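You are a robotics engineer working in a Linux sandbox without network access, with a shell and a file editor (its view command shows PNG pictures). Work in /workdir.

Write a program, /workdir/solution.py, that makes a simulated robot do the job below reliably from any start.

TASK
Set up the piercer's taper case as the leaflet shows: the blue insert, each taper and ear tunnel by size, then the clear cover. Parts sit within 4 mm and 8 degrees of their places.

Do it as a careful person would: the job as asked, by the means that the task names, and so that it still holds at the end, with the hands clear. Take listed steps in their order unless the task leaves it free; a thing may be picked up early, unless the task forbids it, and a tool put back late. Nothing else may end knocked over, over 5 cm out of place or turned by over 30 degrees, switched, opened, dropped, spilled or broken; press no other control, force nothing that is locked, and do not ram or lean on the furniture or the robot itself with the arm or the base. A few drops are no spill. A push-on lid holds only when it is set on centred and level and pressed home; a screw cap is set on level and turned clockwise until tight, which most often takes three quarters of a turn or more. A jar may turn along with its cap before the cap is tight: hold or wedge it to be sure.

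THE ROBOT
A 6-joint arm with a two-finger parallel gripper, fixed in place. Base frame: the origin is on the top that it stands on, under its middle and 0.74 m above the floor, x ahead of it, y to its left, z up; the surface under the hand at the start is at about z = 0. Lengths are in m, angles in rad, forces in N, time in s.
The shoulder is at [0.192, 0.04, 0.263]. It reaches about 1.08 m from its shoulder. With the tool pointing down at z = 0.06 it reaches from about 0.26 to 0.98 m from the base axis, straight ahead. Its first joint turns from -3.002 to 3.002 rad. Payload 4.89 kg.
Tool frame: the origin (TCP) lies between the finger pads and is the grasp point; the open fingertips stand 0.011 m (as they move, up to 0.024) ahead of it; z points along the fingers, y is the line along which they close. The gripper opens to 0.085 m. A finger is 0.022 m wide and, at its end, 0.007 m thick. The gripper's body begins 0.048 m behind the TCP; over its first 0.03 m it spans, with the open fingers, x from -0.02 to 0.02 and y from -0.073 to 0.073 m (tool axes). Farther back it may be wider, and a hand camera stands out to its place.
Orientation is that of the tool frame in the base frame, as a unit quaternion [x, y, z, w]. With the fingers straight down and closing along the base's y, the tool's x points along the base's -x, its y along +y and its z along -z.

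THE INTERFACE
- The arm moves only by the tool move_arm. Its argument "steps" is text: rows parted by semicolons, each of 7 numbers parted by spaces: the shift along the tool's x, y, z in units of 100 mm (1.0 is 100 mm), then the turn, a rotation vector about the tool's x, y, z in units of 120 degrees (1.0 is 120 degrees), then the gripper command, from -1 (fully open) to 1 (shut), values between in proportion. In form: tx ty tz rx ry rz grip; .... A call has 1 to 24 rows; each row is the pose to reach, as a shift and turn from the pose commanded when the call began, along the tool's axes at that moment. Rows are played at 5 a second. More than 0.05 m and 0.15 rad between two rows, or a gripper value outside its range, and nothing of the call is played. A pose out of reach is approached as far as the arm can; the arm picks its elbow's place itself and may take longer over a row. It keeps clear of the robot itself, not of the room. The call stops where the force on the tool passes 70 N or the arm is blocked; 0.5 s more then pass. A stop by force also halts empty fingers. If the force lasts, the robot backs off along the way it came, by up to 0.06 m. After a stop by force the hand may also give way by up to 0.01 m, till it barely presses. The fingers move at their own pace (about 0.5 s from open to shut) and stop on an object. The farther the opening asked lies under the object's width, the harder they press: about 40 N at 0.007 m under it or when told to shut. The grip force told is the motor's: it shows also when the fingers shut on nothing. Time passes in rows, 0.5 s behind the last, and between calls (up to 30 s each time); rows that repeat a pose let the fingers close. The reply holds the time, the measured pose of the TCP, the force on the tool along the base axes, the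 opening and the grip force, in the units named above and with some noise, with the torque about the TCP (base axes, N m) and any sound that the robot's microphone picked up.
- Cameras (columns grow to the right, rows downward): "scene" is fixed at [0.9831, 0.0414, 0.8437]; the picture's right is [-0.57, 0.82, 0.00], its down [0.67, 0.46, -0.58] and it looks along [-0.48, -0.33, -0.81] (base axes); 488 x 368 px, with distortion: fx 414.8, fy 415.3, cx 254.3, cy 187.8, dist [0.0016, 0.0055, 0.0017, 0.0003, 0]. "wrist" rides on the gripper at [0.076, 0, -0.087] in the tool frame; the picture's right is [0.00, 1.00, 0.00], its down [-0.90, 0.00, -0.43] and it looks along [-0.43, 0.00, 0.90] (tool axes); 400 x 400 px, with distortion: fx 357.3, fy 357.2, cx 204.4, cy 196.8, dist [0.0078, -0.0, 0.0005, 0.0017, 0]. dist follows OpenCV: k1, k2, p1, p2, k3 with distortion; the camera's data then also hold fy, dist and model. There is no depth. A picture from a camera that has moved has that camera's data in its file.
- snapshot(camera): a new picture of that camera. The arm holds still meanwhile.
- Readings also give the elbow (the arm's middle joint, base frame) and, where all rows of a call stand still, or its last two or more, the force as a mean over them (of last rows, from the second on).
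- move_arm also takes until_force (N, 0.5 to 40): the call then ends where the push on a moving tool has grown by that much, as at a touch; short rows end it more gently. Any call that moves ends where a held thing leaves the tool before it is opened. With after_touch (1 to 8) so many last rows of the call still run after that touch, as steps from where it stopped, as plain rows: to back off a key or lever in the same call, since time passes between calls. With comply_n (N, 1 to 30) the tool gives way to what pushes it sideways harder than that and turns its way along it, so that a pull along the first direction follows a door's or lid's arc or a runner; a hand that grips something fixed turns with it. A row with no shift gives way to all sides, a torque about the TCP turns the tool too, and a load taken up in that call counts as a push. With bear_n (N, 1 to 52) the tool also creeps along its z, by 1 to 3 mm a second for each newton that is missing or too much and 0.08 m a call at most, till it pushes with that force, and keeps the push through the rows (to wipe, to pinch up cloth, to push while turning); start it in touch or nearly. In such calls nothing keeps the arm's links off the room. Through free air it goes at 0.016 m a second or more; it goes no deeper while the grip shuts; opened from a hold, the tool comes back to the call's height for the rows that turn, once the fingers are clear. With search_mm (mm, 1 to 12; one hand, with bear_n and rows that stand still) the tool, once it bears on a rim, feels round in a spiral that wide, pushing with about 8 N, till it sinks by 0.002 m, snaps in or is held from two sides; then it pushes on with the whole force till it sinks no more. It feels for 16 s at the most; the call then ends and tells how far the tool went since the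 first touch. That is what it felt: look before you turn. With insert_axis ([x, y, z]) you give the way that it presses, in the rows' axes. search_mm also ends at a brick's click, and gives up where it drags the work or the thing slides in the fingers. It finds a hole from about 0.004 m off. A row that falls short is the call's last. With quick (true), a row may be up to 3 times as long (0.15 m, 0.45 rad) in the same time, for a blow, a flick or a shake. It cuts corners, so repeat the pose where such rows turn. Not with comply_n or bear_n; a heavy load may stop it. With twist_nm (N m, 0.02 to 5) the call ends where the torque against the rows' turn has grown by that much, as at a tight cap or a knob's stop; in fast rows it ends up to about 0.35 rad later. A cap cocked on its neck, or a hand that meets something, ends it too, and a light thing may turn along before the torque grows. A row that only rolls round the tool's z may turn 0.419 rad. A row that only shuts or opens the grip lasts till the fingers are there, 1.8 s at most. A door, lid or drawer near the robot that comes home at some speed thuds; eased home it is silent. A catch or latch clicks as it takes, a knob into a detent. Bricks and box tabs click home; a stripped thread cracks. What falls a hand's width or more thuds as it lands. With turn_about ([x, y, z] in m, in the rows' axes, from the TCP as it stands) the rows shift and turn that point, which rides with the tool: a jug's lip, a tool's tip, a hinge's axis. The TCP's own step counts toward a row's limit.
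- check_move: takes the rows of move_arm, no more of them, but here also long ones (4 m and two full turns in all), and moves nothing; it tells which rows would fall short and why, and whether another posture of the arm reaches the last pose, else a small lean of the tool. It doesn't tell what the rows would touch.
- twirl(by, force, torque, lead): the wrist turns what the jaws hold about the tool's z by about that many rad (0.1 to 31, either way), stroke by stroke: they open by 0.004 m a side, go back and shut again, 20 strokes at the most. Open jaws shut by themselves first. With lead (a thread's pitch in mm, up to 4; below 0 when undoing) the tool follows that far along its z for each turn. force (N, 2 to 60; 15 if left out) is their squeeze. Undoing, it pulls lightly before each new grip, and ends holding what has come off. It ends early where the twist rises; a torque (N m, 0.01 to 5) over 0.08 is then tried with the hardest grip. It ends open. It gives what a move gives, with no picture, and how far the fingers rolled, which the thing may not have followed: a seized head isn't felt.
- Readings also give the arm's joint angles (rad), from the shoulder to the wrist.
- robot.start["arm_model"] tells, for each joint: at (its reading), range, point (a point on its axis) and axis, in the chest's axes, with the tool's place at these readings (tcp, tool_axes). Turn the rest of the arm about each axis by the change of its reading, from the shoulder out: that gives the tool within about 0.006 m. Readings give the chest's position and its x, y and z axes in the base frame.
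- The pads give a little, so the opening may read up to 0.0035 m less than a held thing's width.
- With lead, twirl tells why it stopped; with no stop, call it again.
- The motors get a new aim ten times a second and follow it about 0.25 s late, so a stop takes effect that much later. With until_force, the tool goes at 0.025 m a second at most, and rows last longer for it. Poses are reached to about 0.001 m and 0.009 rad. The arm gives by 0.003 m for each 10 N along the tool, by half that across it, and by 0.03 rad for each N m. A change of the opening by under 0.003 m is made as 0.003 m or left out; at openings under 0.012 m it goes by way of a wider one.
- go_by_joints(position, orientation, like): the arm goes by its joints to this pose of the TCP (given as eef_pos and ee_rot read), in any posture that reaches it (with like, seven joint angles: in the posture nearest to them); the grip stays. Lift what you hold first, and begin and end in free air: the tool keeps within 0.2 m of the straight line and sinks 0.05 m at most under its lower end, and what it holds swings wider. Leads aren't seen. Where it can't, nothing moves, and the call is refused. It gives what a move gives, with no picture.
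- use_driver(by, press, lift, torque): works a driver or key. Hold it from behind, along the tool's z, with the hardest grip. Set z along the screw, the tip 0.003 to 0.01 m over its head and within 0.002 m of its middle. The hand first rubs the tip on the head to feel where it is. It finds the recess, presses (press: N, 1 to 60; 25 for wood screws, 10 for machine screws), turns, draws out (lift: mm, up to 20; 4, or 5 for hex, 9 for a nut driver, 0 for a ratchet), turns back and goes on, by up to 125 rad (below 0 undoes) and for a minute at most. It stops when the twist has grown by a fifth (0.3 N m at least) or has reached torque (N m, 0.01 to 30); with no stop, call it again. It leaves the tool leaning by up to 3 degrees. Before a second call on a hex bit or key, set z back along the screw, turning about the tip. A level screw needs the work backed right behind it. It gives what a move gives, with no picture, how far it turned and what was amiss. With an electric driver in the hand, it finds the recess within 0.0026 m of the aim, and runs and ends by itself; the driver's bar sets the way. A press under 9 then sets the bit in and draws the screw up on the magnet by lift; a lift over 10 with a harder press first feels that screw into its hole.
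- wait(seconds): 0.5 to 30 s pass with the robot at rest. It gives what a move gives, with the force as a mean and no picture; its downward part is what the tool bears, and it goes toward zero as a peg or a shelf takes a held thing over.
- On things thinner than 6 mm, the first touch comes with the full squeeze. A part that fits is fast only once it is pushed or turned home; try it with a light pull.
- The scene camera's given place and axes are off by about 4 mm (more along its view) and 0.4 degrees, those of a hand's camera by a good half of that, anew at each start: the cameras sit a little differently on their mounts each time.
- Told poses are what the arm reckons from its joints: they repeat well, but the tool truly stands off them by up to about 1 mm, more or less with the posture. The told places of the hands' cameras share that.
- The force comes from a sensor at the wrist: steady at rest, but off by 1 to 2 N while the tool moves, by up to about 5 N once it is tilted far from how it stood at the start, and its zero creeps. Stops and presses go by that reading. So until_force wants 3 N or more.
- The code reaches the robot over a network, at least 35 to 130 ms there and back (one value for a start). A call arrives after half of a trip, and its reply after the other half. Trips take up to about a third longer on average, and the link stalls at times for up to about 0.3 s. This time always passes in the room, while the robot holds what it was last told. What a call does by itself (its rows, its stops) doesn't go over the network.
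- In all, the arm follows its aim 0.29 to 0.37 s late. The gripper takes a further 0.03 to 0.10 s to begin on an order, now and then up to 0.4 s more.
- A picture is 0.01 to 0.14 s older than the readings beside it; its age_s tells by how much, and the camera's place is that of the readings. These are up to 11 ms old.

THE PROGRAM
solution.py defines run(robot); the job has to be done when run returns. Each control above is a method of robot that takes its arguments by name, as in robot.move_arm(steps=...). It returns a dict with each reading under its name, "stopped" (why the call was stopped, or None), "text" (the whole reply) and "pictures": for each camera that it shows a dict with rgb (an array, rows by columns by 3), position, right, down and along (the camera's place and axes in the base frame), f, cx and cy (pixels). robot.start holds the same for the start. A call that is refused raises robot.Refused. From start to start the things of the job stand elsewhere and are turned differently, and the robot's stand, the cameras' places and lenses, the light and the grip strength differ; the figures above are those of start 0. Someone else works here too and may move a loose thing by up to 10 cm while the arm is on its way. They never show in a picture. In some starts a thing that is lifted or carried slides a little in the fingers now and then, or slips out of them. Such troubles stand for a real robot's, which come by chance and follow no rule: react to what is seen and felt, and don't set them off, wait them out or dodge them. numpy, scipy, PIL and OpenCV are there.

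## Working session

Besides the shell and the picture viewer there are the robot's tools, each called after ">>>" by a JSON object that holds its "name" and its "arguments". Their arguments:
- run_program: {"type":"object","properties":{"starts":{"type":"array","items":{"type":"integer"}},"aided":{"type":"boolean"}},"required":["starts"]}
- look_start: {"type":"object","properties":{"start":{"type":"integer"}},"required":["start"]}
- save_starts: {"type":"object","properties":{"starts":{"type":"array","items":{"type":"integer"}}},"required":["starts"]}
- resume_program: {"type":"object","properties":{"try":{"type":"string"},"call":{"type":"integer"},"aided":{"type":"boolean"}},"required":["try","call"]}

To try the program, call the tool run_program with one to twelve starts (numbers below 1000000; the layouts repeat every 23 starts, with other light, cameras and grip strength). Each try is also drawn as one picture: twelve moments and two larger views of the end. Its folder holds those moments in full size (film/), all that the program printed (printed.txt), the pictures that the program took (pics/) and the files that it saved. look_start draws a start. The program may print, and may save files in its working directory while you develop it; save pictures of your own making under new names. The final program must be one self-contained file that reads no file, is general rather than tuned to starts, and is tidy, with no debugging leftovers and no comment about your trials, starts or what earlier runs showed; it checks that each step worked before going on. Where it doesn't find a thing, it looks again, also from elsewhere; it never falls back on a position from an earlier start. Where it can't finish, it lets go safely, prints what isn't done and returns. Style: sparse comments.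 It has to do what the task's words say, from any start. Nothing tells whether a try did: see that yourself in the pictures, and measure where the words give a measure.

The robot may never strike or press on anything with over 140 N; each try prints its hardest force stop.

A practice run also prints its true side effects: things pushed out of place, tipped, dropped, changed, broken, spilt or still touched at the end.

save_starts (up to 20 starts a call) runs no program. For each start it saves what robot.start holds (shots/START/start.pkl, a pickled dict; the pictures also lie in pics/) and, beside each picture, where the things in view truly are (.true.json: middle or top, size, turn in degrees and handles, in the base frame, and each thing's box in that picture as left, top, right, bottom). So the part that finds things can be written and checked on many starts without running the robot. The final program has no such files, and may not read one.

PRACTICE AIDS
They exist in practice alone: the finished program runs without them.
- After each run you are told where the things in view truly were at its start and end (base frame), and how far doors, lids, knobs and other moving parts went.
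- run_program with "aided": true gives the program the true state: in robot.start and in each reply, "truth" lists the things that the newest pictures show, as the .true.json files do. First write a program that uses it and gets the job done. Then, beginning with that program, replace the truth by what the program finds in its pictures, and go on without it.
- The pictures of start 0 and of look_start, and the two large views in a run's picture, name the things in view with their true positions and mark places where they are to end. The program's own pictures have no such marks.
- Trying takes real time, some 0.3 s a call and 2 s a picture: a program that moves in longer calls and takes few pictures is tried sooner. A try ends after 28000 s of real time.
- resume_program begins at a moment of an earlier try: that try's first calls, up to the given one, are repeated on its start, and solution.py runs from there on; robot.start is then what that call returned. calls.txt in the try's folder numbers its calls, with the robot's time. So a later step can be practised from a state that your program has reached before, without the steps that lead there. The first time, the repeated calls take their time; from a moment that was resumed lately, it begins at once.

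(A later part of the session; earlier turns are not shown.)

>>> {"name": "run_program", "arguments": {"starts": [0,1,2,3,4,5,6,7,8,9,10,11], "aided": true}}

```text
start 0: the program ran to its end; ended at 1032 s after 609 calls; force stops 0; side effects: none; picture: runs/015_start0/film.png
truly, at the start (base frame, m): taper case middle [0.568, -0.205, 0.007], turned 174.0 degrees; taper insert middle [0.553, -0.331, 0.008], turned 173.0 degrees; taper middle [0.826, -0.278, 0.041], turned 180.0 degrees; ear tunnel middle [0.316, -0.253, 0.014], turned 177.0 degrees; taper middle [0.77, -0.336, 0.042], turned 180.0 degrees; ear tunnel middle [0.391, -0.222, 0.014], turned 112.0 degrees; taper middle [0.882, -0.336, 0.044], turned 180.0 degrees; ear tunnel middle [0.256, -0.073, 0.008], turned -42.0 degrees; taper middle [0.882, -0.278, 0.045], turned 180.0 degrees; ear tunnel middle [0.253, -0.284, 0.011], turned -114.0 degrees; taper middle [0.826, -0.336, 0.047], turned 180.0 degrees; ear tunnel middle [0.398, -0.136, 0.008], turned -43.0 degrees; taper middle [0.607, -0.085, 0.042], turned 74.0 degrees; ear tunnel middle [0.431, -0.056, 0.008], turned -114.0 degrees; case cover middle [0.269, -0.367, 0.058], turned 179.0 degrees; twine reel middle [0.19, -0.56, 0.03], turned 130.0 degrees
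truly, at the end (base frame, m): taper case middle [0.564, -0.205, 0.007], turned 174.0 degrees; taper insert middle [0.563, -0.227, 0.012], turned 174.0 degrees; taper middle [0.65, -0.236, 0.039], turned 129.0 degrees; ear tunnel middle [0.655, -0.19, 0.012], turned 154.0 degrees; taper middle [0.618, -0.233, 0.04], turned 128.0 degrees; ear tunnel middle [0.622, -0.186, 0.012], turned 107.0 degrees; taper middle [0.584, -0.229, 0.042], turned -62.0 degrees; ear tunnel middle [0.589, -0.183, 0.012], turned 28.0 degrees; taper middle [0.549, -0.226, 0.043], turned 84.0 degrees; ear tunnel middle [0.554, -0.18, 0.012], turned 87.0 degrees; taper middle [0.513, -0.221, 0.045], turned -96.0 degrees; ear tunnel middle [0.518, -0.176, 0.012], turned -74.0 degrees; taper middle [0.477, -0.218, 0.046], turned 158.0 degrees; ear tunnel middle [0.481, -0.172, 0.012], turned -85.0 degrees; case cover middle [0.564, -0.205, 0.062], turned 174.0 degrees; drying rack middle [0.826, -0.307, 0.009], turned 180.0 degrees
Trying again, as stopped in row 4: the held thing left the tool; the commanded pose is now the measured one.
The case is set up.

start 1: the program ran to its end; ended at 1317 s after 766 calls; force stops 0; side effects: none; picture: runs/015_start1/film.png
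truly, at the start (base frame, m): taper case middle [0.609, -0.06, 0.007], turned 108.0 degrees; taper insert middle [0.621, -0.286, 0.008], turned -169.0 degrees; taper middle [0.812, -0.14, 0.041], turned -179.0 degrees; ear tunnel middle [0.341, -0.169, 0.014], turned -160.0 degrees; taper middle [0.758, -0.199, 0.042], turned -179.0 degrees; ear tunnel middle [0.419, -0.096, 0.007], turned 103.0 degrees; taper middle [0.869, -0.196, 0.044], turned -179.0 degrees; ear tunnel middle [0.282, -0.166, 0.014], turned 156.0 degrees; taper middle [0.868, -0.138, 0.045], turned -179.0 degrees; ear tunnel middle [0.313, -0.227, 0.009], turned -168.0 degrees; taper middle [0.814, -0.198, 0.047], turned -179.0 degrees; ear tunnel middle [0.422, -0.175, 0.011], turned -67.0 degrees; taper middle [0.742, -0.052, 0.042], turned -178.0 degrees; ear tunnel middle [0.417, 0.065, 0.008], turned 105.0 degrees; case cover middle [0.332, -0.328, 0.058], turned 166.0 degrees
truly, at the end (base frame, m): taper case middle [0.608, -0.058, 0.007], turned 108.0 degrees; taper insert middle [0.588, -0.065, 0.012], turned 108.0 degrees; taper middle [0.615, -0.148, 0.039], turned 65.0 degrees; ear tunnel middle [0.658, -0.133, 0.012], turned -7.0 degrees; taper middle [0.604, -0.118, 0.04], turned -83.0 degrees; ear tunnel middle [0.649, -0.103, 0.012], turned -133.0 degrees; taper middle [0.594, -0.085, 0.042], turned -115.0 degrees; ear tunnel middle [0.638, -0.072, 0.012], turned -111.0 degrees; taper middle [0.583, -0.053, 0.043], turned -83.0 degrees; ear tunnel middle [0.627, -0.039, 0.012], turned -61.0 degrees; taper middle [0.571, -0.018, 0.045], turned -85.0 degrees; ear tunnel middle [0.615, -0.003, 0.012], turned 19.0 degrees; taper middle [0.56, 0.017, 0.046], turned -83.0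 degrees; ear tunnel middle [0.604, 0.032, 0.012], turned 158.0 degrees; case cover middle [0.607, -0.057, 0.062], turned 108.0 degrees; drying rack middle [0.813, -0.169, 0.009], turned -179.0 degrees
Trying again, as stopped in row 16: the held thing left the tool; the commanded pose is now the measured one.
The case is set up.

start 2: the program ran to its end; ended at 712 s after 429 calls; force stops 0; side effects: none; picture: runs/015_start2/film.png
truly, at the start (base frame, m): taper case middle [0.692, -0.198, 0.007], turned -180.0 degrees; taper insert middle [0.721, -0.336, 0.008], turned 177.0 degrees; taper middle [0.935, -0.232, 0.041], turned -144.0 degrees; ear tunnel middle [0.439, -0.244, 0.014], turned 179.0 degrees; taper middle [0.925, -0.312, 0.042], turned -144.0 degrees; taper middle [1.015, -0.245, 0.044], turned -144.0 degrees; ear tunnel middle [0.435, -0.035, 0.008], turned 42.0 degrees; taper middle [0.98, -0.199, 0.045], turned -144.0 degrees; taper middle [0.97, -0.279, 0.047], turned -144.0 degrees; ear tunnel middle [0.493, -0.245, 0.014], turned 179.0 degrees; taper middle [0.896, -0.02, 0.042], turned -28.0 degrees; ear tunnel middle [0.575, -0.016, 0.008], turned 169.0 degrees; case cover middle [0.383, -0.376, 0.058], turned 160.0 degrees; drip board middle [0.439, -0.217, 0.003], turned 179.0 degrees
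truly, at the end (base frame, m): taper case middle [0.69, -0.199, 0.007], turned -180.0 degrees; taper insert middle [0.69, -0.22, 0.012], turned -180.0 degrees; taper middle [0.778, -0.22, 0.039], turned -53.0 degrees; ear tunnel middle [0.777, -0.175, 0.012], turned 179.0 degrees; taper middle [0.746, -0.22, 0.04], turned 7.0 degrees; ear tunnel middle [0.745, -0.174, 0.012], turned 154.0 degrees; taper middle [0.712, -0.22, 0.042], turned -83.0 degrees; ear tunnel middle [0.711, -0.174, 0.012], turned 18.0 degrees; taper middle [0.678, -0.221, 0.043], turned -100.0 degrees; ear tunnel middle [0.378, -0.216, 0.014], turned -53.0 degrees; taper middle [0.641, -0.221, 0.045], turned -128.0 degrees; ear tunnel middle [0.641, -0.175, 0.012], turned 134.0 degrees; taper middle [0.604, -0.221, 0.046], turned 61.0 degrees; ear tunnel middle [0.604, -0.175, 0.012], turned -164.0 degrees; case cover middle [0.383, -0.376, 0.058], turned 160.0 degrees; capsule cup middle [0.005, -0.275, 0.014], turned 180.0 degrees
Trying again, as out of reach.
Trying again, as out of reach.
Trying again, as out of reach.
Trying again, as out of reach.
Trying again, as out of reach.
Trying again, as out of reach.
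Trying again, as out of reach.
Trying again, as out of reach.
Trying again, as out of reach.
Trying again, as out of reach.
Trying again, as out of reach.
Trying again, as out of reach.
Trying again, as out of reach.
Trying again, as out of reach.
Trying again, as out of reach.
Trying again, as out of reach.
Stopped, as out of reach.
Not in place: 16 mm ear tunnel, cover

start 3: the program ran to its end; ended at 873 s after 503 calls; force stops 0; side effects: none; picture: runs/015_start3/film.png
truly, at the start (base frame, m): taper case middle [0.705, -0.11, 0.007], turned 43.0 degrees; taper insert middle [0.723, -0.286, 0.008], turned -4.0 degrees; taper middle [0.96, -0.187, 0.041], turned 165.0 degrees; ear tunnel middle [0.409, -0.244, 0.014], turned 101.0 degrees; taper middle [0.891, -0.229, 0.042], turned 165.0 degrees; ear tunnel middle [0.529, -0.124, 0.008], turned 74.0 degrees; taper middle [0.999, -0.258, 0.044], turned 165.0 degrees; ear tunnel middle [0.463, 0.027, 0.008], turned -24.0 degrees; taper middle [1.014, -0.202, 0.045], turned 165.0 degrees; ear tunnel middle [0.322, -0.226, 0.008], turned -177.0 degrees; taper middle [0.945, -0.244, 0.047], turned 165.0 degrees; ear tunnel middle [0.498, -0.231, 0.014], turned -83.0 degrees; taper middle [0.896, -0.096, 0.042], turned -83.0 degrees; case cover middle [0.425, -0.39, 0.058], turned 162.0 degrees; drip board middle [0.428, -0.218, 0.003], turned -177.0 degrees
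truly, at the end (base frame, m): taper case middle [0.705, -0.11, 0.007], turned 43.0 degrees; taper insert middle [0.691, -0.094, 0.012], turned 43.0 degrees; taper middle [0.627, -0.153, 0.039], turned -106.0 degrees; ear tunnel middle [0.658, -0.187, 0.012], turned -82.0 degrees; taper middle [0.65, -0.131, 0.04], turned -91.0 degrees; ear tunnel middle [0.681, -0.166, 0.012], turned 42.0 degrees; taper middle [0.674, -0.109, 0.042], turned 28.0 degrees; ear tunnel middle [0.705, -0.142, 0.012], turned -50.0 degrees; taper middle [0.701, -0.085, 0.043], turned 12.0 degrees; ear tunnel middle [0.731, -0.119, 0.012], turned 126.0 degrees; taper middle [0.727, -0.06, 0.045], turned -105.0 degrees; ear tunnel middle [0.758, -0.093, 0.012], turned -125.0 degrees; taper middle [0.754, -0.034, 0.046], turned -175.0 degrees; ear tunnel middle [0.785, -0.068, 0.012], turned 160.0 degrees; case cover middle [0.705, -0.11, 0.062], turned -137.0 degrees; drying rack middle [0.952, -0.216, 0.009], turned 165.0 degrees
The case is set up.

start 4: the program ran to its end; ended at 817 s after 478 calls; force stops 0; side effects: none; picture: runs/015_start4/film.png
truly, at the start (base frame, m): taper case middle [0.695, -0.147, 0.007], turned 91.0 degrees; taper insert middle [0.717, -0.351, 0.008], turned -24.0 degrees; taper middle [0.936, -0.112, 0.041], turned -156.0 degrees; ear tunnel middle [0.446, -0.303, 0.008], turned -1.0 degrees; taper middle [0.908, -0.188, 0.042], turned -156.0 degrees; ear tunnel middle [0.517, -0.188, 0.014], turned 81.0 degrees; taper middle [1.011, -0.142, 0.044], turned -156.0 degrees; ear tunnel middle [0.416, -0.096, 0.014], turned 112.0 degrees; taper middle [0.987, -0.089, 0.045], turned -156.0 degrees; ear tunnel middle [0.351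, -0.292, 0.008], turned 68.0 degrees; taper middle [0.959, -0.165, 0.047], turned -156.0 degrees; ear tunnel middle [0.517, -0.312, 0.008], turned -42.0 degrees; taper middle [0.885, -0.135, 0.048], turned -156.0 degrees; ear tunnel middle [0.467, -0.128, 0.014], turned -18.0 degrees; case cover middle [0.426, -0.406, 0.058], turned 0.0 degrees; twine reel middle [0.34, -0.56, 0.03], turned 130.0 degrees
truly, at the end (base frame, m): taper case middle [0.695, -0.147, 0.007], turned 91.0 degrees; taper insert middle [0.674, -0.148, 0.012], turned 91.0 degrees; taper middle [0.675, -0.235, 0.039], turned -125.0 degrees; ear tunnel middle [0.72, -0.234, 0.012], turned -74.0 degrees; taper middle [0.675, -0.203, 0.04], turned -125.0 degrees; ear tunnel middle [0.72, -0.203, 0.012], turned 105.0 degrees; taper middle [0.674, -0.169, 0.042], turned 84.0 degrees; ear tunnel middle [0.719, -0.168, 0.012], turned 137.0 degrees; taper middle [0.674, -0.134, 0.043], turned 174.0 degrees; ear tunnel middle [0.719, -0.134, 0.012], turned 35.0 degrees; taper middle [0.674, -0.099, 0.045], turned -65.0 degrees; ear tunnel middle [0.719, -0.098, 0.012], turned -117.0 degrees; taper middle [0.674, -0.061, 0.046], turned -66.0 degrees; ear tunnel middle [0.719, -0.06, 0.012], turned 17.0 degrees; case cover middle [0.696, -0.147, 0.062], turned -89.0 degrees; leaflet middle [0.797, -0.534, 0.133], turned -178.0 degrees
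The case is set up.

start 5: the program ran to its end; ended at 864 s after 528 calls; force stops 0; side effects: none; picture: runs/015_start5/film.png
truly, at the start (base frame, m): taper case middle [0.604, -0.132, 0.007], turned 139.0 degrees; taper insert middle [0.603, -0.328, 0.008], turned 178.0 degrees; taper middle [0.851, -0.23, 0.041], turned -173.0 degrees; taper middle [0.803, -0.294, 0.042], turned -173.0 degrees; ear tunnel middle [0.441, -0.134, 0.008], turned 66.0 degrees; taper middle [0.914, -0.28, 0.044], turned -173.0 degrees; ear tunnel middle [0.309, -0.049, 0.008], turned -150.0 degrees; taper middle [0.906, -0.222, 0.045], turned -173.0 degrees; ear tunnel middle [0.235, -0.254, 0.009], turned -97.0 degrees; taper middle [0.858, -0.287, 0.047], turned -173.0 degrees; ear tunnel middle [0.422, -0.248, 0.011], turned -98.0 degrees; taper middle [0.824, -0.084, 0.042], turned 50.0 degrees; ear tunnel middle [0.365, -0.135, 0.008], turned 180.0 degrees; case cover middle [0.326, -0.379, 0.058], turned 11.0 degrees; drying rack middle [0.854, -0.258, 0.009], turned -173.0 degrees
truly, at the end (base frame, m): taper case middle [0.602, -0.131, 0.007], turned 139.0 degrees; taper insert middle [0.588, -0.147, 0.012], turned 139.0 degrees; taper middle [0.653, -0.206, 0.039], turned -78.0 degrees; ear tunnel middle [0.684, -0.17, 0.012], turned 31.0 degrees; taper middle [0.629, -0.184, 0.04], turned -78.0 degrees; ear tunnel middle [0.659, -0.149, 0.012], turned 71.0 degrees; taper middle [0.604, -0.161, 0.042], turned -94.0 degrees; ear tunnel middle [0.634, -0.127, 0.012], turned -86.0 degrees; taper middle [0.577, -0.139, 0.043], turned -77.0 degrees; ear tunnel middle [0.608, -0.105, 0.012], turned 86.0 degrees; taper middle [0.55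, -0.115, 0.045], turned -78.0 degrees; ear tunnel middle [0.581, -0.08, 0.012], turned 134.0 degrees; taper middle [0.522, -0.09, 0.046], turned 143.0 degrees; ear tunnel middle [0.553, -0.056, 0.012], turned -140.0 degrees; case cover middle [0.601, -0.131, 0.062], turned -42.0 degrees; drying rack middle [0.854, -0.258, 0.009], turned -173.0 degrees
The case is set up.

start 6: the program ran to its end; ended at 1096 s after 670 calls; force stops 0; side effects: none; picture: runs/015_start6/film.png
truly, at the start (base frame, m): taper case middle [0.6, -0.157, 0.007], turned 180.0 degrees; taper insert middle [0.613, -0.279, 0.008], turned -164.0 degrees; taper middle [0.887, -0.202, 0.041], turned 163.0 degrees; ear tunnel middle [0.334, -0.169, 0.014], turned 121.0 degrees; taper middle [0.816, -0.241, 0.042], turned 163.0 degrees; ear tunnel middle [0.509, -0.032, 0.008], turned -129.0 degrees; taper middle [0.923, -0.274, 0.044], turned 163.0 degrees; ear tunnel middle [0.193, -0.171, 0.008], turned 60.0 degrees; taper middle [0.94, -0.219, 0.045], turned 163.0 degrees; ear tunnel middle [0.299, -0.184, 0.014], turned -142.0 degrees; taper middle [0.869, -0.257, 0.047], turned 163.0 degrees; ear tunnel middle [0.409, -0.191, 0.012], turned -4.0 degrees; taper middle [0.771, 0.019, 0.042], turned -79.0 degrees; ear tunnel middle [0.374, -0.103, 0.014], turned -62.0 degrees; case cover middle [0.278, -0.35, 0.058], turned -5.0 degrees; drip board middle [0.354, -0.133, 0.003], turned -180.0 degrees
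truly, at the end (base frame, m): taper case middle [0.598, -0.158, 0.007], turned -180.0 degrees; taper insert middle [0.598, -0.18, 0.012], turned 180.0 degrees; taper middle [0.685, -0.18, 0.039], turned 42.0 degrees; ear tunnel middle [0.685, -0.133, 0.012], turned -179.0 degrees; taper middle [0.653, -0.18, 0.04], turned -137.0 degrees; ear tunnel middle [0.654, -0.133, 0.012], turned -158.0 degrees; taper middle [0.619, -0.18, 0.042], turned -44.0 degrees; ear tunnel middle [0.62, -0.133, 0.012], turned 160.0 degrees; taper middle [0.584, -0.179, 0.043], turned -108.0 degrees; ear tunnel middle [0.585, -0.133, 0.012], turned 38.0 degrees; taper middle [0.549, -0.18, 0.045], turned -106.0 degrees; ear tunnel middle [0.548, -0.134, 0.012], turned -164.0 degrees; taper middle [0.511, -0.18, 0.046], turned 11.0 degrees; ear tunnel middle [0.512, -0.134, 0.012], turned -14.0 degrees; case cover middle [0.598, -0.158, 0.062], turned -1.0 degrees; drying rack middle [0.878, -0.23, 0.009], turned 163.0 degrees
Trying again, as stopped in row 11: the held thing left the tool; the commanded pose is now the measured one.
Trying again, as out of reach.
Trying again, as out of reach.
Trying again, as out of reach.
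Trying again, as out of reach.
Trying again, as out of reach.
Trying again, as out of reach.
The case is set up.

start 7: the program ran to its end; ended at 865 s after 518 calls; force stops 0; side effects: none; picture: runs/015_start7/film.png
truly, at the start (base frame, m): taper case middle [0.659, -0.144, 0.007], turned -49.0 degrees; taper insert middle [0.667, -0.345, 0.008], turned 2.0 degrees; taper middle [0.915, -0.226, 0.041], turned -173.0 degrees; ear tunnel middle [0.385, -0.217, 0.014], turned 179.0 degrees; taper middle [0.867, -0.291, 0.042], turned -173.0 degrees; ear tunnel middle [0.525, -0.311, 0.008], turned 129.0 degrees; taper middle [0.978, -0.277, 0.044], turned -173.0 degrees; ear tunnel middle [0.375, -0.08, 0.008], turned 87.0 degrees; taper middle [0.971, -0.219, 0.045], turned -173.0 degrees; ear tunnel middle [0.343, -0.225, 0.014], turned 66.0 degrees; taper middle [0.922, -0.284, 0.047], turned -173.0 degrees; ear tunnel middle [0.425, -0.25, 0.012], turned 36.0 degrees; taper middle [0.881, -0.123, 0.042], turned -75.0 degrees; ear tunnel middle [0.397, -0.128, 0.011], turned 34.0 degrees; case cover middle [0.359, -0.372, 0.058], turned -165.0 degrees; drip board middle [0.386, -0.19, 0.003], turned 179.0 degrees
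truly, at the end (base frame, m): taper case middle [0.659, -0.144, 0.007], turned -49.0 degrees; taper insert middle [0.676, -0.13, 0.012], turned -49.0 degrees; taper middle [0.619, -0.064, 0.039], turned 78.0 degrees; ear tunnel middle [0.583, -0.094, 0.012], turned 176.0 degrees; taper middle [0.64, -0.088, 0.04], turned -84.0 degrees; ear tunnel middle [0.604, -0.118, 0.012], turned 95.0 degrees; taper middle [0.663, -0.114, 0.042], turned -71.0 degrees; ear tunnel middle [0.627, -0.144, 0.012], turned 28.0 degrees; taper middle [0.685, -0.141, 0.043], turned -72.0 degrees; ear tunnel middle [0.65, -0.17, 0.012], turned 88.0 degrees; taper middle [0.708, -0.168, 0.045], turned -87.0 degrees; ear tunnel middle [0.673, -0.197, 0.012], turned 145.0 degrees; taper middle [0.733, -0.196, 0.046], turned 9.0 degrees; ear tunnel middle [0.698, -0.225, 0.012], turned -175.0 degrees; case cover middle [0.66, -0.145, 0.062], turned 131.0 degrees; drying rack middle [0.919, -0.255, 0.009], turned -173.0 degrees
The case is set up.

start 8: the program ran to its end; ended at 872 s after 482 calls; force stops 0; side effects: wj taper silver on the floor; picture: runs/015_start8/film.png
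truly, at the start (base frame, m): taper case middle [0.664, -0.157, 0.007], turned 85.0 degrees; taper insert middle [0.7, -0.325, 0.008], turned -180.0 degrees; taper middle [0.962, -0.177, 0.041], turned 170.0 degrees; ear tunnel middle [0.46, -0.228, 0.014], turned -180.0 degrees; taper middle [0.897, -0.225, 0.042], turned 170.0 degrees; ear tunnel middle [0.536, -0.084, 0.008], turned 117.0 degrees; taper middle [1.007, -0.244, 0.044], turned 170.0 degrees; ear tunnel middle [0.363, -0.209, 0.008], turned 97.0 degrees; taper middle [1.017, -0.187, 0.045], turned 170.0 degrees; ear tunnel middle [0.348, -0.16, 0.008], turned -119.0 degrees; taper middle [0.952, -0.235, 0.047], turned 170.0 degrees; ear tunnel middle [0.514, -0.228, 0.014], turned -180.0 degrees; taper middle [0.813, -0.135, 0.042], turned -102.0 degrees; ear tunnel middle [0.487, -0.025, 0.008], turned -84.0 degrees; case cover middle [0.439, -0.393, 0.058], turned 157.0 degrees; twine reel middle [0.34, -0.56, 0.03], turned 130.0 degrees
truly, at the end (base frame, m): taper case middle [0.663, -0.154, 0.007], turned 85.0 degrees; taper insert middle [0.642, -0.152, 0.012], turned 85.0 degrees; taper middle [0.634, -0.24, 0.039], turned 46.0 degrees; ear tunnel middle [0.46, -0.228, 0.014], turned -180.0 degrees; taper middle [0.637, -0.207, 0.04], turned -106.0 degrees; ear tunnel middle [0.536, -0.084, 0.008], turned 117.0 degrees; taper middle [0.641, -0.174, 0.042], turned 52.0 degrees; ear tunnel middle [0.363, -0.209, 0.008], turned 97.0 degrees; taper middle [0.643, -0.139, 0.043], turned 119.0 degrees; ear tunnel middle [0.348, -0.16, 0.008], turned -119.0 degrees; taper middle [0.647, -0.103, 0.045], turned 135.0 degrees; ear tunnel middle [0.514, -0.228, 0.014], turned -180.0 degrees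; ear tunnel middle [0.487, -0.025, 0.008], turned -84.0 degrees; case cover middle [0.439, -0.393, 0.058], turned 157.0 degrees; drip board middle [0.46, -0.201, 0.003], turned -180.0 degrees
Trying again, as the insert does not stay in its place.
Trying again, as stopped in row 12: the held thing left the tool; the commanded pose is now the measured one.
Trying again, as the 20 mm taper was not found.
Trying again, as the 20 mm taper was not found.
Trying again, as the 20 mm taper was not found.
Stopped, as the 20 mm taper could not be put in.
Not in place: 20 mm taper, 10 mm ear tunnel, 12 mm ear tunnel, 14 mm ear tunnel, 16 mm ear tunnel, 18 mm ear tunnel, 20 mm ear tunnel, cover

start 9: the program ran to its end; ended at 1314 s after 726 calls; force stops 0; side effects: none; picture: runs/015_start9/film.png
truly, at the start (base frame, m): taper case middle [0.643, -0.197, 0.007], turned 62.0 degrees; taper insert middle [0.657, -0.39, 0.008], turned -173.0 degrees; taper middle [0.889, -0.219, 0.041], turned 160.0 degrees; ear tunnel middle [0.389, -0.227, 0.014], turned 178.0 degrees; taper middle [0.816, -0.253, 0.042], turned 160.0 degrees; ear tunnel middle [0.522, -0.01, 0.008], turned -101.0 degrees; taper middle [0.921, -0.293, 0.044], turned 160.0 degrees; ear tunnel middle [0.344, -0.166, 0.014], turned -172.0 degrees; taper middle [0.942, -0.238, 0.045], turned 160.0 degrees; taper middle [0.869, -0.273, 0.047], turned 160.0 degrees; ear tunnel middle [0.469, -0.211, 0.014], turned 172.0 degrees; taper middle [0.886, -0.105, 0.011], turned 163.0 degrees; ear tunnel middle [0.472, -0.015, 0.008], turned 83.0 degrees; case cover middle [0.366, -0.362, 0.058], turned 168.0 degrees; drip board middle [0.39, -0.2, 0.003], turned 178.0 degrees
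truly, at the end (base frame, m): taper case middle [0.644, -0.195, 0.007], turned 62.0 degrees; taper insert middle [0.625, -0.185, 0.012], turned 62.0 degrees; taper middle [0.585, -0.263, 0.039], turned -79.0 degrees; ear tunnel middle [0.624, -0.283, 0.012], turned -15.0 degrees; taper middle [0.599, -0.234, 0.04], turned 72.0 degrees; ear tunnel middle [0.639, -0.256, 0.012], turned -124.0 degrees; taper middle [0.615, -0.204, 0.042], turned -152.0 degrees; ear tunnel middle [0.655, -0.225, 0.012], turned -142.0 degrees; taper middle [0.631, -0.173, 0.043], turned -127.0 degrees; ear tunnel middle [0.671, -0.195, 0.012], turned 125.0 degrees; taper middle [0.648, -0.142, 0.045], turned 76.0 degrees; ear tunnel middle [0.688, -0.163, 0.012], turned 149.0 degrees; taper middle [0.665, -0.108, 0.046], turned -39.0 degrees; ear tunnel middle [0.705, -0.13, 0.012], turned -16.0 degrees; case cover middle [0.644, -0.195, 0.062], turned -117.0 degrees; leaflet middle [0.722, -0.538, 0.133], turned -180.0 degrees
Trying again, as stopped in row 7: the held thing left the tool; the commanded pose is now the measured one.
Trying again, as stopped in row 4: the held thing left the tool; the commanded pose is now the measured one.
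Trying again, as the 18 mm taper does not go in.
Trying again, as the 20 mm ear tunnel is no longer where it was.
The case is set up.

start 10: the program ran to its end; ended at 1019 s after 605 calls; force stops 1, the hardest at 70 N; side effects: none; picture: runs/015_start10/film.png
truly, at the start (base frame, m): taper case middle [0.637, -0.08, 0.007], turned -65.0 degrees; taper insert middle [0.568, -0.263, 0.008], turned 2.0 degrees; taper middle [0.871, -0.17, 0.041], turned 171.0 degrees; ear tunnel middle [0.348, -0.156, 0.014], turned 108.0 degrees; taper middle [0.807, -0.219, 0.042], turned 171.0 degrees; ear tunnel middle [0.46, -0.011, 0.008], turned 144.0 degrees; taper middle [0.917, -0.236, 0.044], turned 171.0 degrees; ear tunnel middle [0.332, -0.053, 0.008], turned 117.0 degrees; taper middle [0.926, -0.179, 0.045], turned 171.0 degrees; ear tunnel middle [0.306, -0.178, 0.014], turned -180.0 degrees; taper middle [0.862, -0.228, 0.047], turned 171.0 degrees; ear tunnel middle [0.414, -0.178, 0.014], turned -180.0 degrees; taper middle [0.841, -0.08, 0.042], turned 30.0 degrees; ear tunnel middle [0.391, -0.056, 0.008], turned -178.0 degrees; case cover middle [0.293, -0.284, 0.058], turned -174.0 degrees; leaflet middle [0.618, -0.471, 0.133], turned 177.0 degrees
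truly, at the end (base frame, m): taper case middle [0.638, -0.08, 0.007], turned -65.0 degrees; taper insert middle [0.658, -0.071, 0.012], turned -65.0 degrees; taper middle [0.622, 0.009, 0.039], turned 81.0 degrees; ear tunnel middle [0.579, -0.01, 0.012], turned 87.0 degrees; taper middle [0.635, -0.02, 0.04], turned -104.0 degrees; ear tunnel middle [0.592, -0.04, 0.012], turned 138.0 degrees; taper middle [0.649, -0.051, 0.042], turned -104.0 degrees; ear tunnel middle [0.607, -0.07, 0.012], turned 90.0 degrees; taper middle [0.663, -0.083, 0.043], turned -105.0 degrees; ear tunnel middle [0.621, -0.101, 0.012], turned -80.0 degrees; taper middle [0.678, -0.115, 0.045], turned -104.0 degrees; ear tunnel middle [0.636, -0.135, 0.012], turned 147.0 degrees; taper middle [0.694, -0.149, 0.046], turned 115.0 degrees; ear tunnel middle [0.652, -0.168, 0.012], turned -149.0 degrees; case cover middle [0.638, -0.08, 0.062], turned 115.0 degrees; drying rack middle [0.866, -0.199, 0.009], turned 171.0 degrees
Trying again, as stopped in row 4: the held thing left the tool; the commanded pose is now the measured one.
The case is set up.

start 11: the program ran to its end; ended at 1268 s after 749 calls; force stops 0; side effects: none; picture: runs/015_start11/film.png
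truly, at the start (base frame, m): taper case middle [0.604, -0.104, 0.007], turned -75.0 degrees; taper insert middle [0.665, -0.357, 0.008], turned -163.0 degrees; taper middle [0.907, -0.219, 0.041], turned -154.0 degrees; ear tunnel middle [0.41, -0.228, 0.014], turned 180.0 degrees; taper middle [0.882, -0.295, 0.042], turned -154.0 degrees; ear tunnel middle [0.464, -0.174, 0.014], turned 180.0 degrees; taper middle [0.983, -0.247, 0.044], turned -154.0 degrees; ear tunnel middle [0.318, -0.059, 0.008], turned 77.0 degrees; taper middle [0.958, -0.195, 0.045], turned -154.0 degrees; ear tunnel middle [0.298, -0.185, 0.008], turned 36.0 degrees; taper middle [0.933, -0.271, 0.047], turned -154.0 degrees; ear tunnel middle [0.464, -0.228, 0.014], turned 180.0 degrees; taper middle [0.76, -0.207, 0.042], turned 82.0 degrees; ear tunnel middle [0.392, -0.107, 0.008], turned -122.0 degrees; case cover middle [0.369, -0.336, 0.058], turned -174.0 degrees; drip board middle [0.41, -0.201, 0.003], turned 180.0 degrees
truly, at the end (base frame, m): taper case middle [0.605, -0.104, 0.007], turned -75.0 degrees; taper insert middle [0.626, -0.098, 0.012], turned -75.0 degrees; taper middle [0.603, -0.013, 0.039], turned -34.0 degrees; ear tunnel middle [0.558, -0.025, 0.012], turned 89.0 degrees; taper middle [0.611, -0.044, 0.04], turned 87.0 degrees; ear tunnel middle [0.566, -0.057, 0.012], turned -154.0 degrees; taper middle [0.62, -0.077, 0.042], turned 95.0 degrees; ear tunnel middle [0.575, -0.089, 0.012], turned 53.0 degrees; taper middle [0.629, -0.11, 0.043], turned 116.0 degrees; ear tunnel middle [0.585, -0.122, 0.012], turned 60.0 degrees; taper middle [0.639, -0.145, 0.045], turned 118.0 degrees; ear tunnel middle [0.595, -0.158, 0.012], turned 159.0 degrees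; taper middle [0.648, -0.18, 0.046], turned 172.0 degrees; ear tunnel middle [0.604, -0.194, 0.012], turned -87.0 degrees; case cover middle [0.604, -0.104, 0.062], turned 105.0 degrees; drip board middle [0.41, -0.201, 0.003], turned 180.0 degrees
Trying again, as stopped in row 4: the held thing left the tool; the commanded pose is now the measured one.
Trying again, as there is no room for the fingers at the 14 mm taper.
Trying again, as there is no room for the fingers at the 14 mm taper.
Trying again, as there is no room for the fingers at the 14 mm taper.
Trying again, as stopped in row 4: the held thing left the tool; the commanded pose is now the measured one.
The case is set up.
```

```bash
cd /workdir && ls && ls runs | tail -30 && wc -l src/*.py
```

```text
base0.py
body.py
build.sh
cache
cal0.npy
caseavg.npy
dev.py
ds.py
geo0.py
geo1.py
geo2.py
m.png
m1.png
m2.png
mkresume.py
mont.py
pics
pk.py
rect.py
runs
shots
show.py
slides.py
solution.py
src
src_v0
src_v1
start0
t1.py
t10.py
t11.py
t12.py
t13.py
t2.py
t3.py
t4.py
t5.py
t6.py
t7.py
t8.py
t9.py
tab.py
v
008_start47
008_start50
008_start51
008_start55
008_start58
008_start61
008_start62
008_start64
008_start66
009_start0
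010_start0
011_start0
012_start0
012_start1
012_start2
012_start9
013_start1
014_start1
015_start0
015_start1
015_start10
015_start11
015_start2
015_start3
015_start4
015_start5
015_start6
015_start7
015_start8
015_start9
   81 src/a_head.py
  131 src/b_arm.py
  124 src/c_view.py
  252 src/d_shape.py
    6 src/dev_log.py
  112 src/e_fit.py
   85 src/f_find.py
  177 src/g_plan.py
  484 src/h_job.py
   46 src/x_collect.py
   54 src/x_phys.py
   88 src/z_dev.py
 1640 total
```

```bash
cd /workdir && cat src/a_head.py src/b_arm.py src/g_plan.py
```

```text
"""Sets up the taper case: the insert, six tapers, six ear tunnels, then the cover."""
import copy
from collections import namedtuple
from itertools import islice

import cv2
import numpy as np
from scipy.spatial import KDTree
from scipy.spatial.transform import Rotation

MM = 1e-3
UP = np.array([0.0, 0.0, 1.0])


class Trouble(Exception):
    """A step did not work."""


class Lost(Trouble):
    """A thing is nowhere to be seen."""


def rot(vector):
    return cv2.Rodrigues(np.asarray(vector, float))[0]


def rotvec(matrix):
    return Rotation.from_matrix(matrix).as_rotvec()


def spin(yaw):
    return rot([0.0, 0.0, yaw])


def unit(v):
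    return v / (np.linalg.norm(v, axis=-1, keepdims=True) + 1e-12)


def wrap(angle):
    return (angle + np.pi) % (2 * np.pi) - np.pi


def heading(v):
    return np.arctan2(v[1], v[0])


def grid(*axes):
    return np.stack(np.meshgrid(*axes, indexing="ij"), -1).reshape(-1, len(axes))


class Frame(namedtuple("Frame", "p R")):
    def __call__(self, points):
        return np.asarray(points) @ self.R.T + self.p

    def __matmul__(self, other):
        return Frame(self(other.p), self.R @ other.R)

    def inv(self):
        return Frame(-self.R.T @ self.p, self.R.T)

    def moved(self, shift, turn=(0.0, 0.0, 0.0)):
        return Frame(self.p + shift, rot(turn) @ self.R)


class Pose(namedtuple("Pose", "p yaw lean")):
    """A tool pose with level jaws. The fingers point away from the camera's side along yaw,
    lean tips them that way, and yaw is not wrapped: it tells how far the wrist is wound."""

    @property
    def frame(self):
        return Frame(self.p, spin(self.yaw) @ rot([0.0, np.pi - self.lean, 0.0]))

    def shifted(self, shift):
        return self._replace(p=self.p + shift)

    def raised(self, z):
        return self._replace(p=np.r_[self.p[:2], max(z, self.p[2])])

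    def toward(self, other, share):
        return Pose(*(a + share * (b - a) for a, b in zip(self, other)))


# ---------------------------------------------------------------- the arm

FULL_OPENING = 0.085


def fingertip(opening):
    """How far the fingertips stand ahead of the TCP."""
    return np.sqrt(0.0572 ** 2 - (opening / 2 - 0.0058) ** 2) - 0.0332


def hand_boxes(opening):
    """The hand as boxes (low corner, high corner) in the tool frame; the pads come first."""
    y, tip = opening / 2 / MM, fingertip(opening) / MM
    knuckle = 59 + 14 * opening / FULL_OPENING
    finger = [(11, y, y + 7.5, tip - 38, tip), (8, y + 7, y + 15, tip - 38, tip - 13),
              (13, y + 3, y + 22, tip - 46, tip - 36), (20, y + 1, y + 31, tip - 60, tip - 44),
              (20, min(y, 12), (y + 31 + knuckle) / 2, -52, tip - 56), (20, 0, knuckle, -95, -48)]
    boxes = [((-x, min(s * a, s * b), top), (x, max(s * a, s * b), end))
             for x, a, b, top, end in finger for s in (1, -1)]
    boxes += [((-40, -42, -190), (40, 42, -78)), ((40, -24, -135), (105, 24, -76))]
    return np.array(boxes) * MM


def between(path, stride, turn):
    poses = []
    for a, b in zip(path, path[1:]):
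        n = max(np.linalg.norm(b.p - a.p) / stride, np.hypot(b.yaw - a.yaw, b.lean - a.lean) / turn)
        n = max(1, int(np.ceil(n)))
        poses += [a.toward(b, k / n) for k in range(1, n + 1)]
    return poses


class Kinematics:
    ELBOW_RANGE = (0.30, 2.74)

    def __init__(self, start):
        model = start["arm_model"]
        self.joints = [i for i, axis in enumerate(model["axis"]) if np.any(axis)]
        chest = Frame(np.array(start["chest position"]), np.array(start["chest axes"]).T)
        self.at = np.array(model["at"])[self.joints]
        self.axes = unit(np.array(model["axis"])[self.joints] @ chest.R.T)
        self.points = chest(np.array(model["point"])[self.joints])
        self.tool = chest @ Frame(np.array(model["tcp"]), np.array(model["tool_axes"]).T)
        self.limits = np.array(model["range"])[self.joints] + [0.04, -0.04]
        self.limits[2] = self.ELBOW_RANGE
        self.seed = self.at + 0.0
        self.seed[1:5] = [0.5, 1.9, 2.4, np.pi / 2]

    def forward(self, q):
        R, t = np.tile(np.eye(3), (len(q), 1, 1)), np.zeros((len(q), 3))
        points, axes = [], []
        for axis, point, angle in zip(self.axes, self.points, (q - self.at).T):
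            points.append(R @ point + t)
            axes.append(R @ axis)
            R = R @ Rotation.from_rotvec(np.outer(angle, axis)).as_matrix()
            t = points[-1] - R @ point
        return R @ self.tool.p + t, R @ self.tool.R, np.stack(points, 1), np.stack(axes, 1)

    def solve(self, poses):
        """For each pose: whether it is in reach, and where the joints are there."""
        p = np.array([pose.p for pose in poses])
        R = np.array([pose.frame.R for pose in poses])
        wrist = p - 0.24 * R[:, :, 2]
        q = np.tile(self.seed, (len(p), 1))
        q[:, 0] = heading(wrist.T) - np.arcsin(0.13 / np.maximum(np.hypot(*wrist.T[:2]), 0.15))
        q[:, 5] = q[:, 0] - [pose.yaw for pose in poses]
        for _ in range(14):
            tcp, axes_now, points, axes = self.forward(q)
            error = np.c_[p - tcp, 0.3 * rotvec(R @ axes_now.transpose(0, 2, 1))]
            J = np.concatenate([np.cross(axes, tcp[:, None] - points), 0.3 * axes], 2)
            step = np.linalg.solve(J @ J.transpose(0, 2, 1) + 1e-4 * np.eye(6), J @ error[..., None])[..., 0]
            q += step / np.maximum(1.0, np.abs(step).max(1, keepdims=True) / 0.5)
        ok = (np.linalg.norm(error, axis=1) < MM) & (np.abs(np.sin(q[:, 4])) > 0.3)
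        return ok & np.all((q > self.limits[:, 0]) & (q < self.limits[:, 1]), 1), points


class Arm:
    def __init__(self, robot):
        self.robot = robot
        self.kinematics = Kinematics(robot.start)
        self.opening = robot.start["width"]
        self.read(robot.start)

    def read(self, reading):
        self.reading, self.width = reading, reading["width"]
        self.tool = Frame(np.array(reading["eef_pos"]), Rotation.from_quat(reading["ee_rot"]).as_matrix())

    @property
    def pose(self):
        p, R = self.tool
        joints = self.reading["joint angles"]
        wound = joints[0] - joints[-1]
        yaw = wound + wrap(heading(R[:, 1]) - np.pi / 2 - wound)
        return Pose(p, yaw, np.arctan2(R[:, 2] @ spin(yaw)[:, 0], -R[2, 2]))

    def play(self, frames, **options):
        """Plays up to 24 rows; gives why they were not all reached, or None."""
        grip = np.clip(1 - 2 * self.opening / FULL_OPENING, -1, 1)
        rows = [self.tool.inv() @ frame for frame in frames]
        steps = ";".join(" ".join(f"{v:.6f}" for v in np.r_[row.p * 10, rotvec(row.R) / np.radians(120), grip])
                         for row in rows)
        self.read(self.robot.move_arm(steps=steps, **options))
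        return self.reading["stopped"] or ("out of reach" if "out of reach" in self.reading["text"] else None)

    def move(self, *path, stride=0.044, turn=0.135):
        rows = [pose.frame for pose in between([self.pose, *path], stride, turn)]
        for i in range(0, len(rows), 23):
            batch = rows[i:i + 23]
            why = self.play(batch + batch[-1:])
            if why:
                raise Trouble(why)

    def feel(self, pose, force, stride=0.002):
        """Goes toward a pose and tells whether it touched something on the way."""
        stride = max(stride, np.linalg.norm(pose.p - self.tool.p) / 22)
        rows = [row.frame for row in between([self.pose, pose], stride, 0.135)]
        return self.play(rows + rows[-1:], until_force=force) is not None

    def press(self, force):
        """Pushes straight down, eases off again and gives the height that the push reached."""
        down = list(-self.tool.R[2])
        self.play([self.tool] * 10, bear_n=force, insert_axis=down)
        height = self.tool.p[2]
        self.play([self.tool] * 5, bear_n=2, insert_axis=down)
        return height

    def set_opening(self, opening):
        self.opening = opening
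        self.play([self.tool] * 3)

# ---------------------------------------------------------------- planning

COMPASS = np.arange(24) * np.pi / 12
BOTH_WAYS = np.array([0, np.pi])
STAND = np.array([[-0.1, -0.22, 0], [0.137, 0.22, 0.05]])
TRUNK = np.array([[-0.03, -0.09, 0], [0.15, 0.09, 0.35]])
ROBOT_SKIN = np.r_[box_skin(*STAND, 0.01), box_skin(*TRUNK, 0.02)]
HAND_CAMERA = np.array([0.076, 0, -0.087])
PAD = 11 * MM
PADS = np.concatenate([corners(*box) for box in hand_boxes(0.02)[:2]])


def slack_yaw(p):
    """The yaw at which the wrist is not wound."""
    return heading(p) - np.arcsin(0.13 / max(np.hypot(*p[:2]), 0.15))


def winding(pose):
    return wrap(pose.yaw - slack_yaw(pose.p))


def unwound(pose):
    return pose._replace(yaw=slack_yaw(pose.p) + winding(pose))


def putting(point, place, yaw, lean):
    """The pose that puts a point of the tool frame at a place."""
    return Pose(place - Pose(np.zeros(3), yaw, lean).frame(point), yaw, lean)


class Room:
    """What the arm has to keep clear of, with the hand opened so far and perhaps a load in it."""

    def __init__(self, kinematics, skins, ceiling, opening, load=None, held=None):
        self.kinematics, self.ceiling = kinematics, ceiling
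        self.tree = KDTree(np.concatenate([ROBOT_SKIN, *skins]))
        boxes = hand_boxes(opening)
        self.solids = [(Frame(np.zeros(3), np.eye(3)), boxes)]
        self.corners = np.concatenate([corners(*box) for box in boxes])
        self.behind_pads = self.corners[16:]
        if load:
            self.solids.append((held, np.array([[load.hull.min(0), load.hull.max(0)]])))
            self.corners = np.r_[self.corners, held(load.hull)]

    def lifted(self, pose, more=0.0):
        return pose.raised(pose.p[2] - pose.frame(self.corners)[:, 2].min() + self.ceiling + more)

    def hand_gap(self, pose):
        frame = pose.frame
        near = self.tree.data[self.tree.query_ball_point(frame([0, 0, -0.03]), 0.21)]
        near = near[near[:, 2] > frame(self.corners)[:, 2].min() - MM]
        gap = frame(self.behind_pads)[:, 2].min()
        for place, boxes in self.solids:
            local = (frame @ place).inv()(near)
            outside = np.maximum(boxes[:, :1] - local, local - boxes[:, 1:])
            gap = (np.linalg.norm(outside.clip(0), axis=2) + outside.max(2).clip(None, 0)).min(initial=gap)
        return gap

    def arm_gaps(self, poses):
        """The room left round the forearm and wrist; below zero where a pose is out of reach."""
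        ok, joints = self.kinematics.solve(poses)
        links = [joints[:, i] + share * (joints[:, i + 1] - joints[:, i])
                 for i, share in ((2, 0.5), (2, 0.75), (2, 1), (3, 1), (4, 0.5))]
        return np.where(ok, np.minimum(self.tree.query(links)[0], np.array(links)[..., 2]).min(0) - 0.06, -1)

    def choose(self, options, least, ample):
        """The best of (cost, pose) that can be come down to from above, or None; a gap under ample costs more."""
        options = sorted(((cost, unwound(pose)) for cost, pose in options), key=lambda option: option[0])
        best, lowest = None, np.inf
        for i in range(0, len(options), 100):
            costs, poses = zip(*options[i:i + 100])
            if costs[0] >= lowest:
                break
            tops = [self.lifted(pose) for pose in poses]
            for cost, pose, top, gap in zip(costs, poses, tops, np.minimum(self.arm_gaps(poses), self.arm_gaps(tops))):
                for step in [pose, *between([pose, top], 0.012, 1)]:
                    gap = min(gap, self.hand_gap(step)) if gap >= least and cost < lowest else -1
                    total = cost + 3 * max(0, 1 - gap / ample)
                    if gap < least or total >= lowest:
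                        break
                else:
                    best, lowest = pose, total
        return best

    def route(self, start, goal):
        """The poses to pass on a free way over the things."""
        for least, more in grid([0.015, 0.003], [0, 0.06, 0.18]):
            a, b = self.lifted(start, more), self.lifted(goal, more)
            middle = (a.p + b.p) / 2
            hub = np.r_[0.62 * unit(middle[:2] + [0.05, 0.1]), middle[2]]
            for via in ([], [b._replace(p=a.p)], [a._replace(p=b.p)], [a._replace(p=hub), b._replace(p=hub)]):
                poses = between([a, *via, b], 0.02, 0.2)
                if self.arm_gaps(poses).min() > least and all(self.hand_gap(pose) > least for pose in poses):
                    return [a, *via, b, goal]
        raise Trouble("no free way")


def viewpoints(target, height, slant, yaw):
    """Poses from which the hand camera sees a target at that height, slant and yaw, or nearly so."""
    for turn, lean, higher in grid(wrap(COMPASS), [0, -0.17, 0.17, 0.35], [0, 0.05, 0.1]):
        eye = target + (height + higher) * (UP - np.tan(slant + lean) * spin(yaw + turn)[:, 0])
        yield abs(turn) + 4 * abs(lean) + 15 * higher, putting(HAND_CAMERA, eye, yaw + turn, lean)


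def upright_lean(shape, held):
    """The tool's lean at which what it holds stands upright."""
    lean = np.arctan2(-held.R[0, 2], -held.R[2, 2])
    return (lean + 2.1) % np.pi - 2.1 if isinstance(shape, Tunnel) else lean


def grips(shape, frame):
    """The ways to take a thing, the better first: the width between the jaws, and poses with their costs."""
    if not shape.round:
        yield shape.width, grasps(shape, frame, heading(frame.R[:, 0]) + BOTH_WAYS, [shape.middle], -2 * MM)
    elif tilt(frame) < 0.15:
        yield shape.width, grasps(shape, frame, COMPASS, [shape.middle], -2 * MM)
    else:
        yaws = heading(frame.R[:, 2]) + BOTH_WAYS
        stations = np.arange(8 * MM, shape.length - 0.015, 4 * MM) if isinstance(shape, Taper) else [shape.middle]
        yield shape.width, grasps(shape, frame, yaws, stations, 2 * MM if tilt(frame) > 1 else -2 * MM)
        if isinstance(shape, Tunnel):
            width = shape.length if tilt(frame) > 1 else shape.width
            yield width, grasps(shape, frame, yaws + np.pi / 2, stations, -2 * MM)


def grasps(shape, frame, yaws, stations, overlap):
    """Poses that grip a thing at stations along its axis, with the pads reaching past the axis by overlap."""
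    floor = frame(shape.hull)[:, 2].min()
    below = shape.middle - shape.tips + (0.01 if tilt(frame) > 1 else 0)
    for station, yaw, lean, higher in grid(stations, yaws, np.radians(np.r_[-35:36:5]), np.r_[0:11:2] * MM):
        point = frame(station * UP)
        height = max(floor + 1.5 * MM, point[2] - below) + higher + PAD * (abs(np.sin(lean)) + np.cos(lean))
        if (height - point[2]) * np.cos(lean) < PAD - overlap:
            pose = putting([0, 0, fingertip(shape.width) - PAD], np.r_[point[:2], height], yaw, lean)
            upright = upright_lean(shape, pose.frame.inv() @ frame)
            awkward = 2 * abs(lean) + abs(upright) + 6 * max(0, -1.05 - upright, upright - 0.6)
            yield awkward + 400 * higher + 100 * abs(station - shape.middle), pose


def gripped(shape, held):
    """A thing's frame in the tool frame once the jaws have centred and squared it."""
    middle = held(shape.middle * UP) * [1, 0, 1]
    if abs(held.R[1, 2]) > 0.7:
        return Frame(middle - shape.middle * held.R[:, 2], held.R)
    z = unit(held.R[:, 2] * [1, 0, 1])
    y = np.array([0, 1.0 if shape.round else np.sign(held.R[1, 1]), 0])
    held = Frame(middle - shape.middle * z, np.c_[np.cross(y, z), y, z])
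    if abs(np.arctan2(-z[0], -z[2]) - upright_lean(shape, held)) > 1:
        return held @ Frame(shape.length * UP, rot([0, np.pi, 0]))
    return held


def setting(shape, held, goal, yaw):
    """The pose near a yaw that brings a held thing to its goal."""
    lean = upright_lean(shape, held)
    if not shape.round:
        turn = heading(goal.R[:, 0]) - heading((Pose(0, yaw, lean).frame.R @ held.R)[:, 0])
        yaw += wrap(2 * turn) / 2 if isinstance(shape, Cover) else wrap(turn)
    return putting(held.p, goal.p, yaw, lean)


def set_downs(shape, held, spots):
    """Poses that put a held thing on the bare top: upright if that can be done, else lying."""
    middle = held(shape.middle * UP)
    load = np.r_[held(shape.hull), PADS] - middle
    leans = upright_lean(shape, held) + np.pi / 24 * np.r_[-24:25]
    for lean in leans[(leans > -1.4) & (leans < 0.8)]:
        hand = Pose(np.zeros(3), 0, lean).frame
        slant = tilt(hand @ held)
        cost = 6 * slant if slant < shape.steady else 8 + 6 * abs(slant - np.pi / 2) + abs(lean)
        height = -hand(load)[:, 2].min()
        for far, spot in spots:
            for yaw in COMPASS[::2]:
                pose = putting(middle, np.r_[spot, height], yaw, lean)
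                yield cost + far + 0.1 * abs(winding(pose)), pose
```

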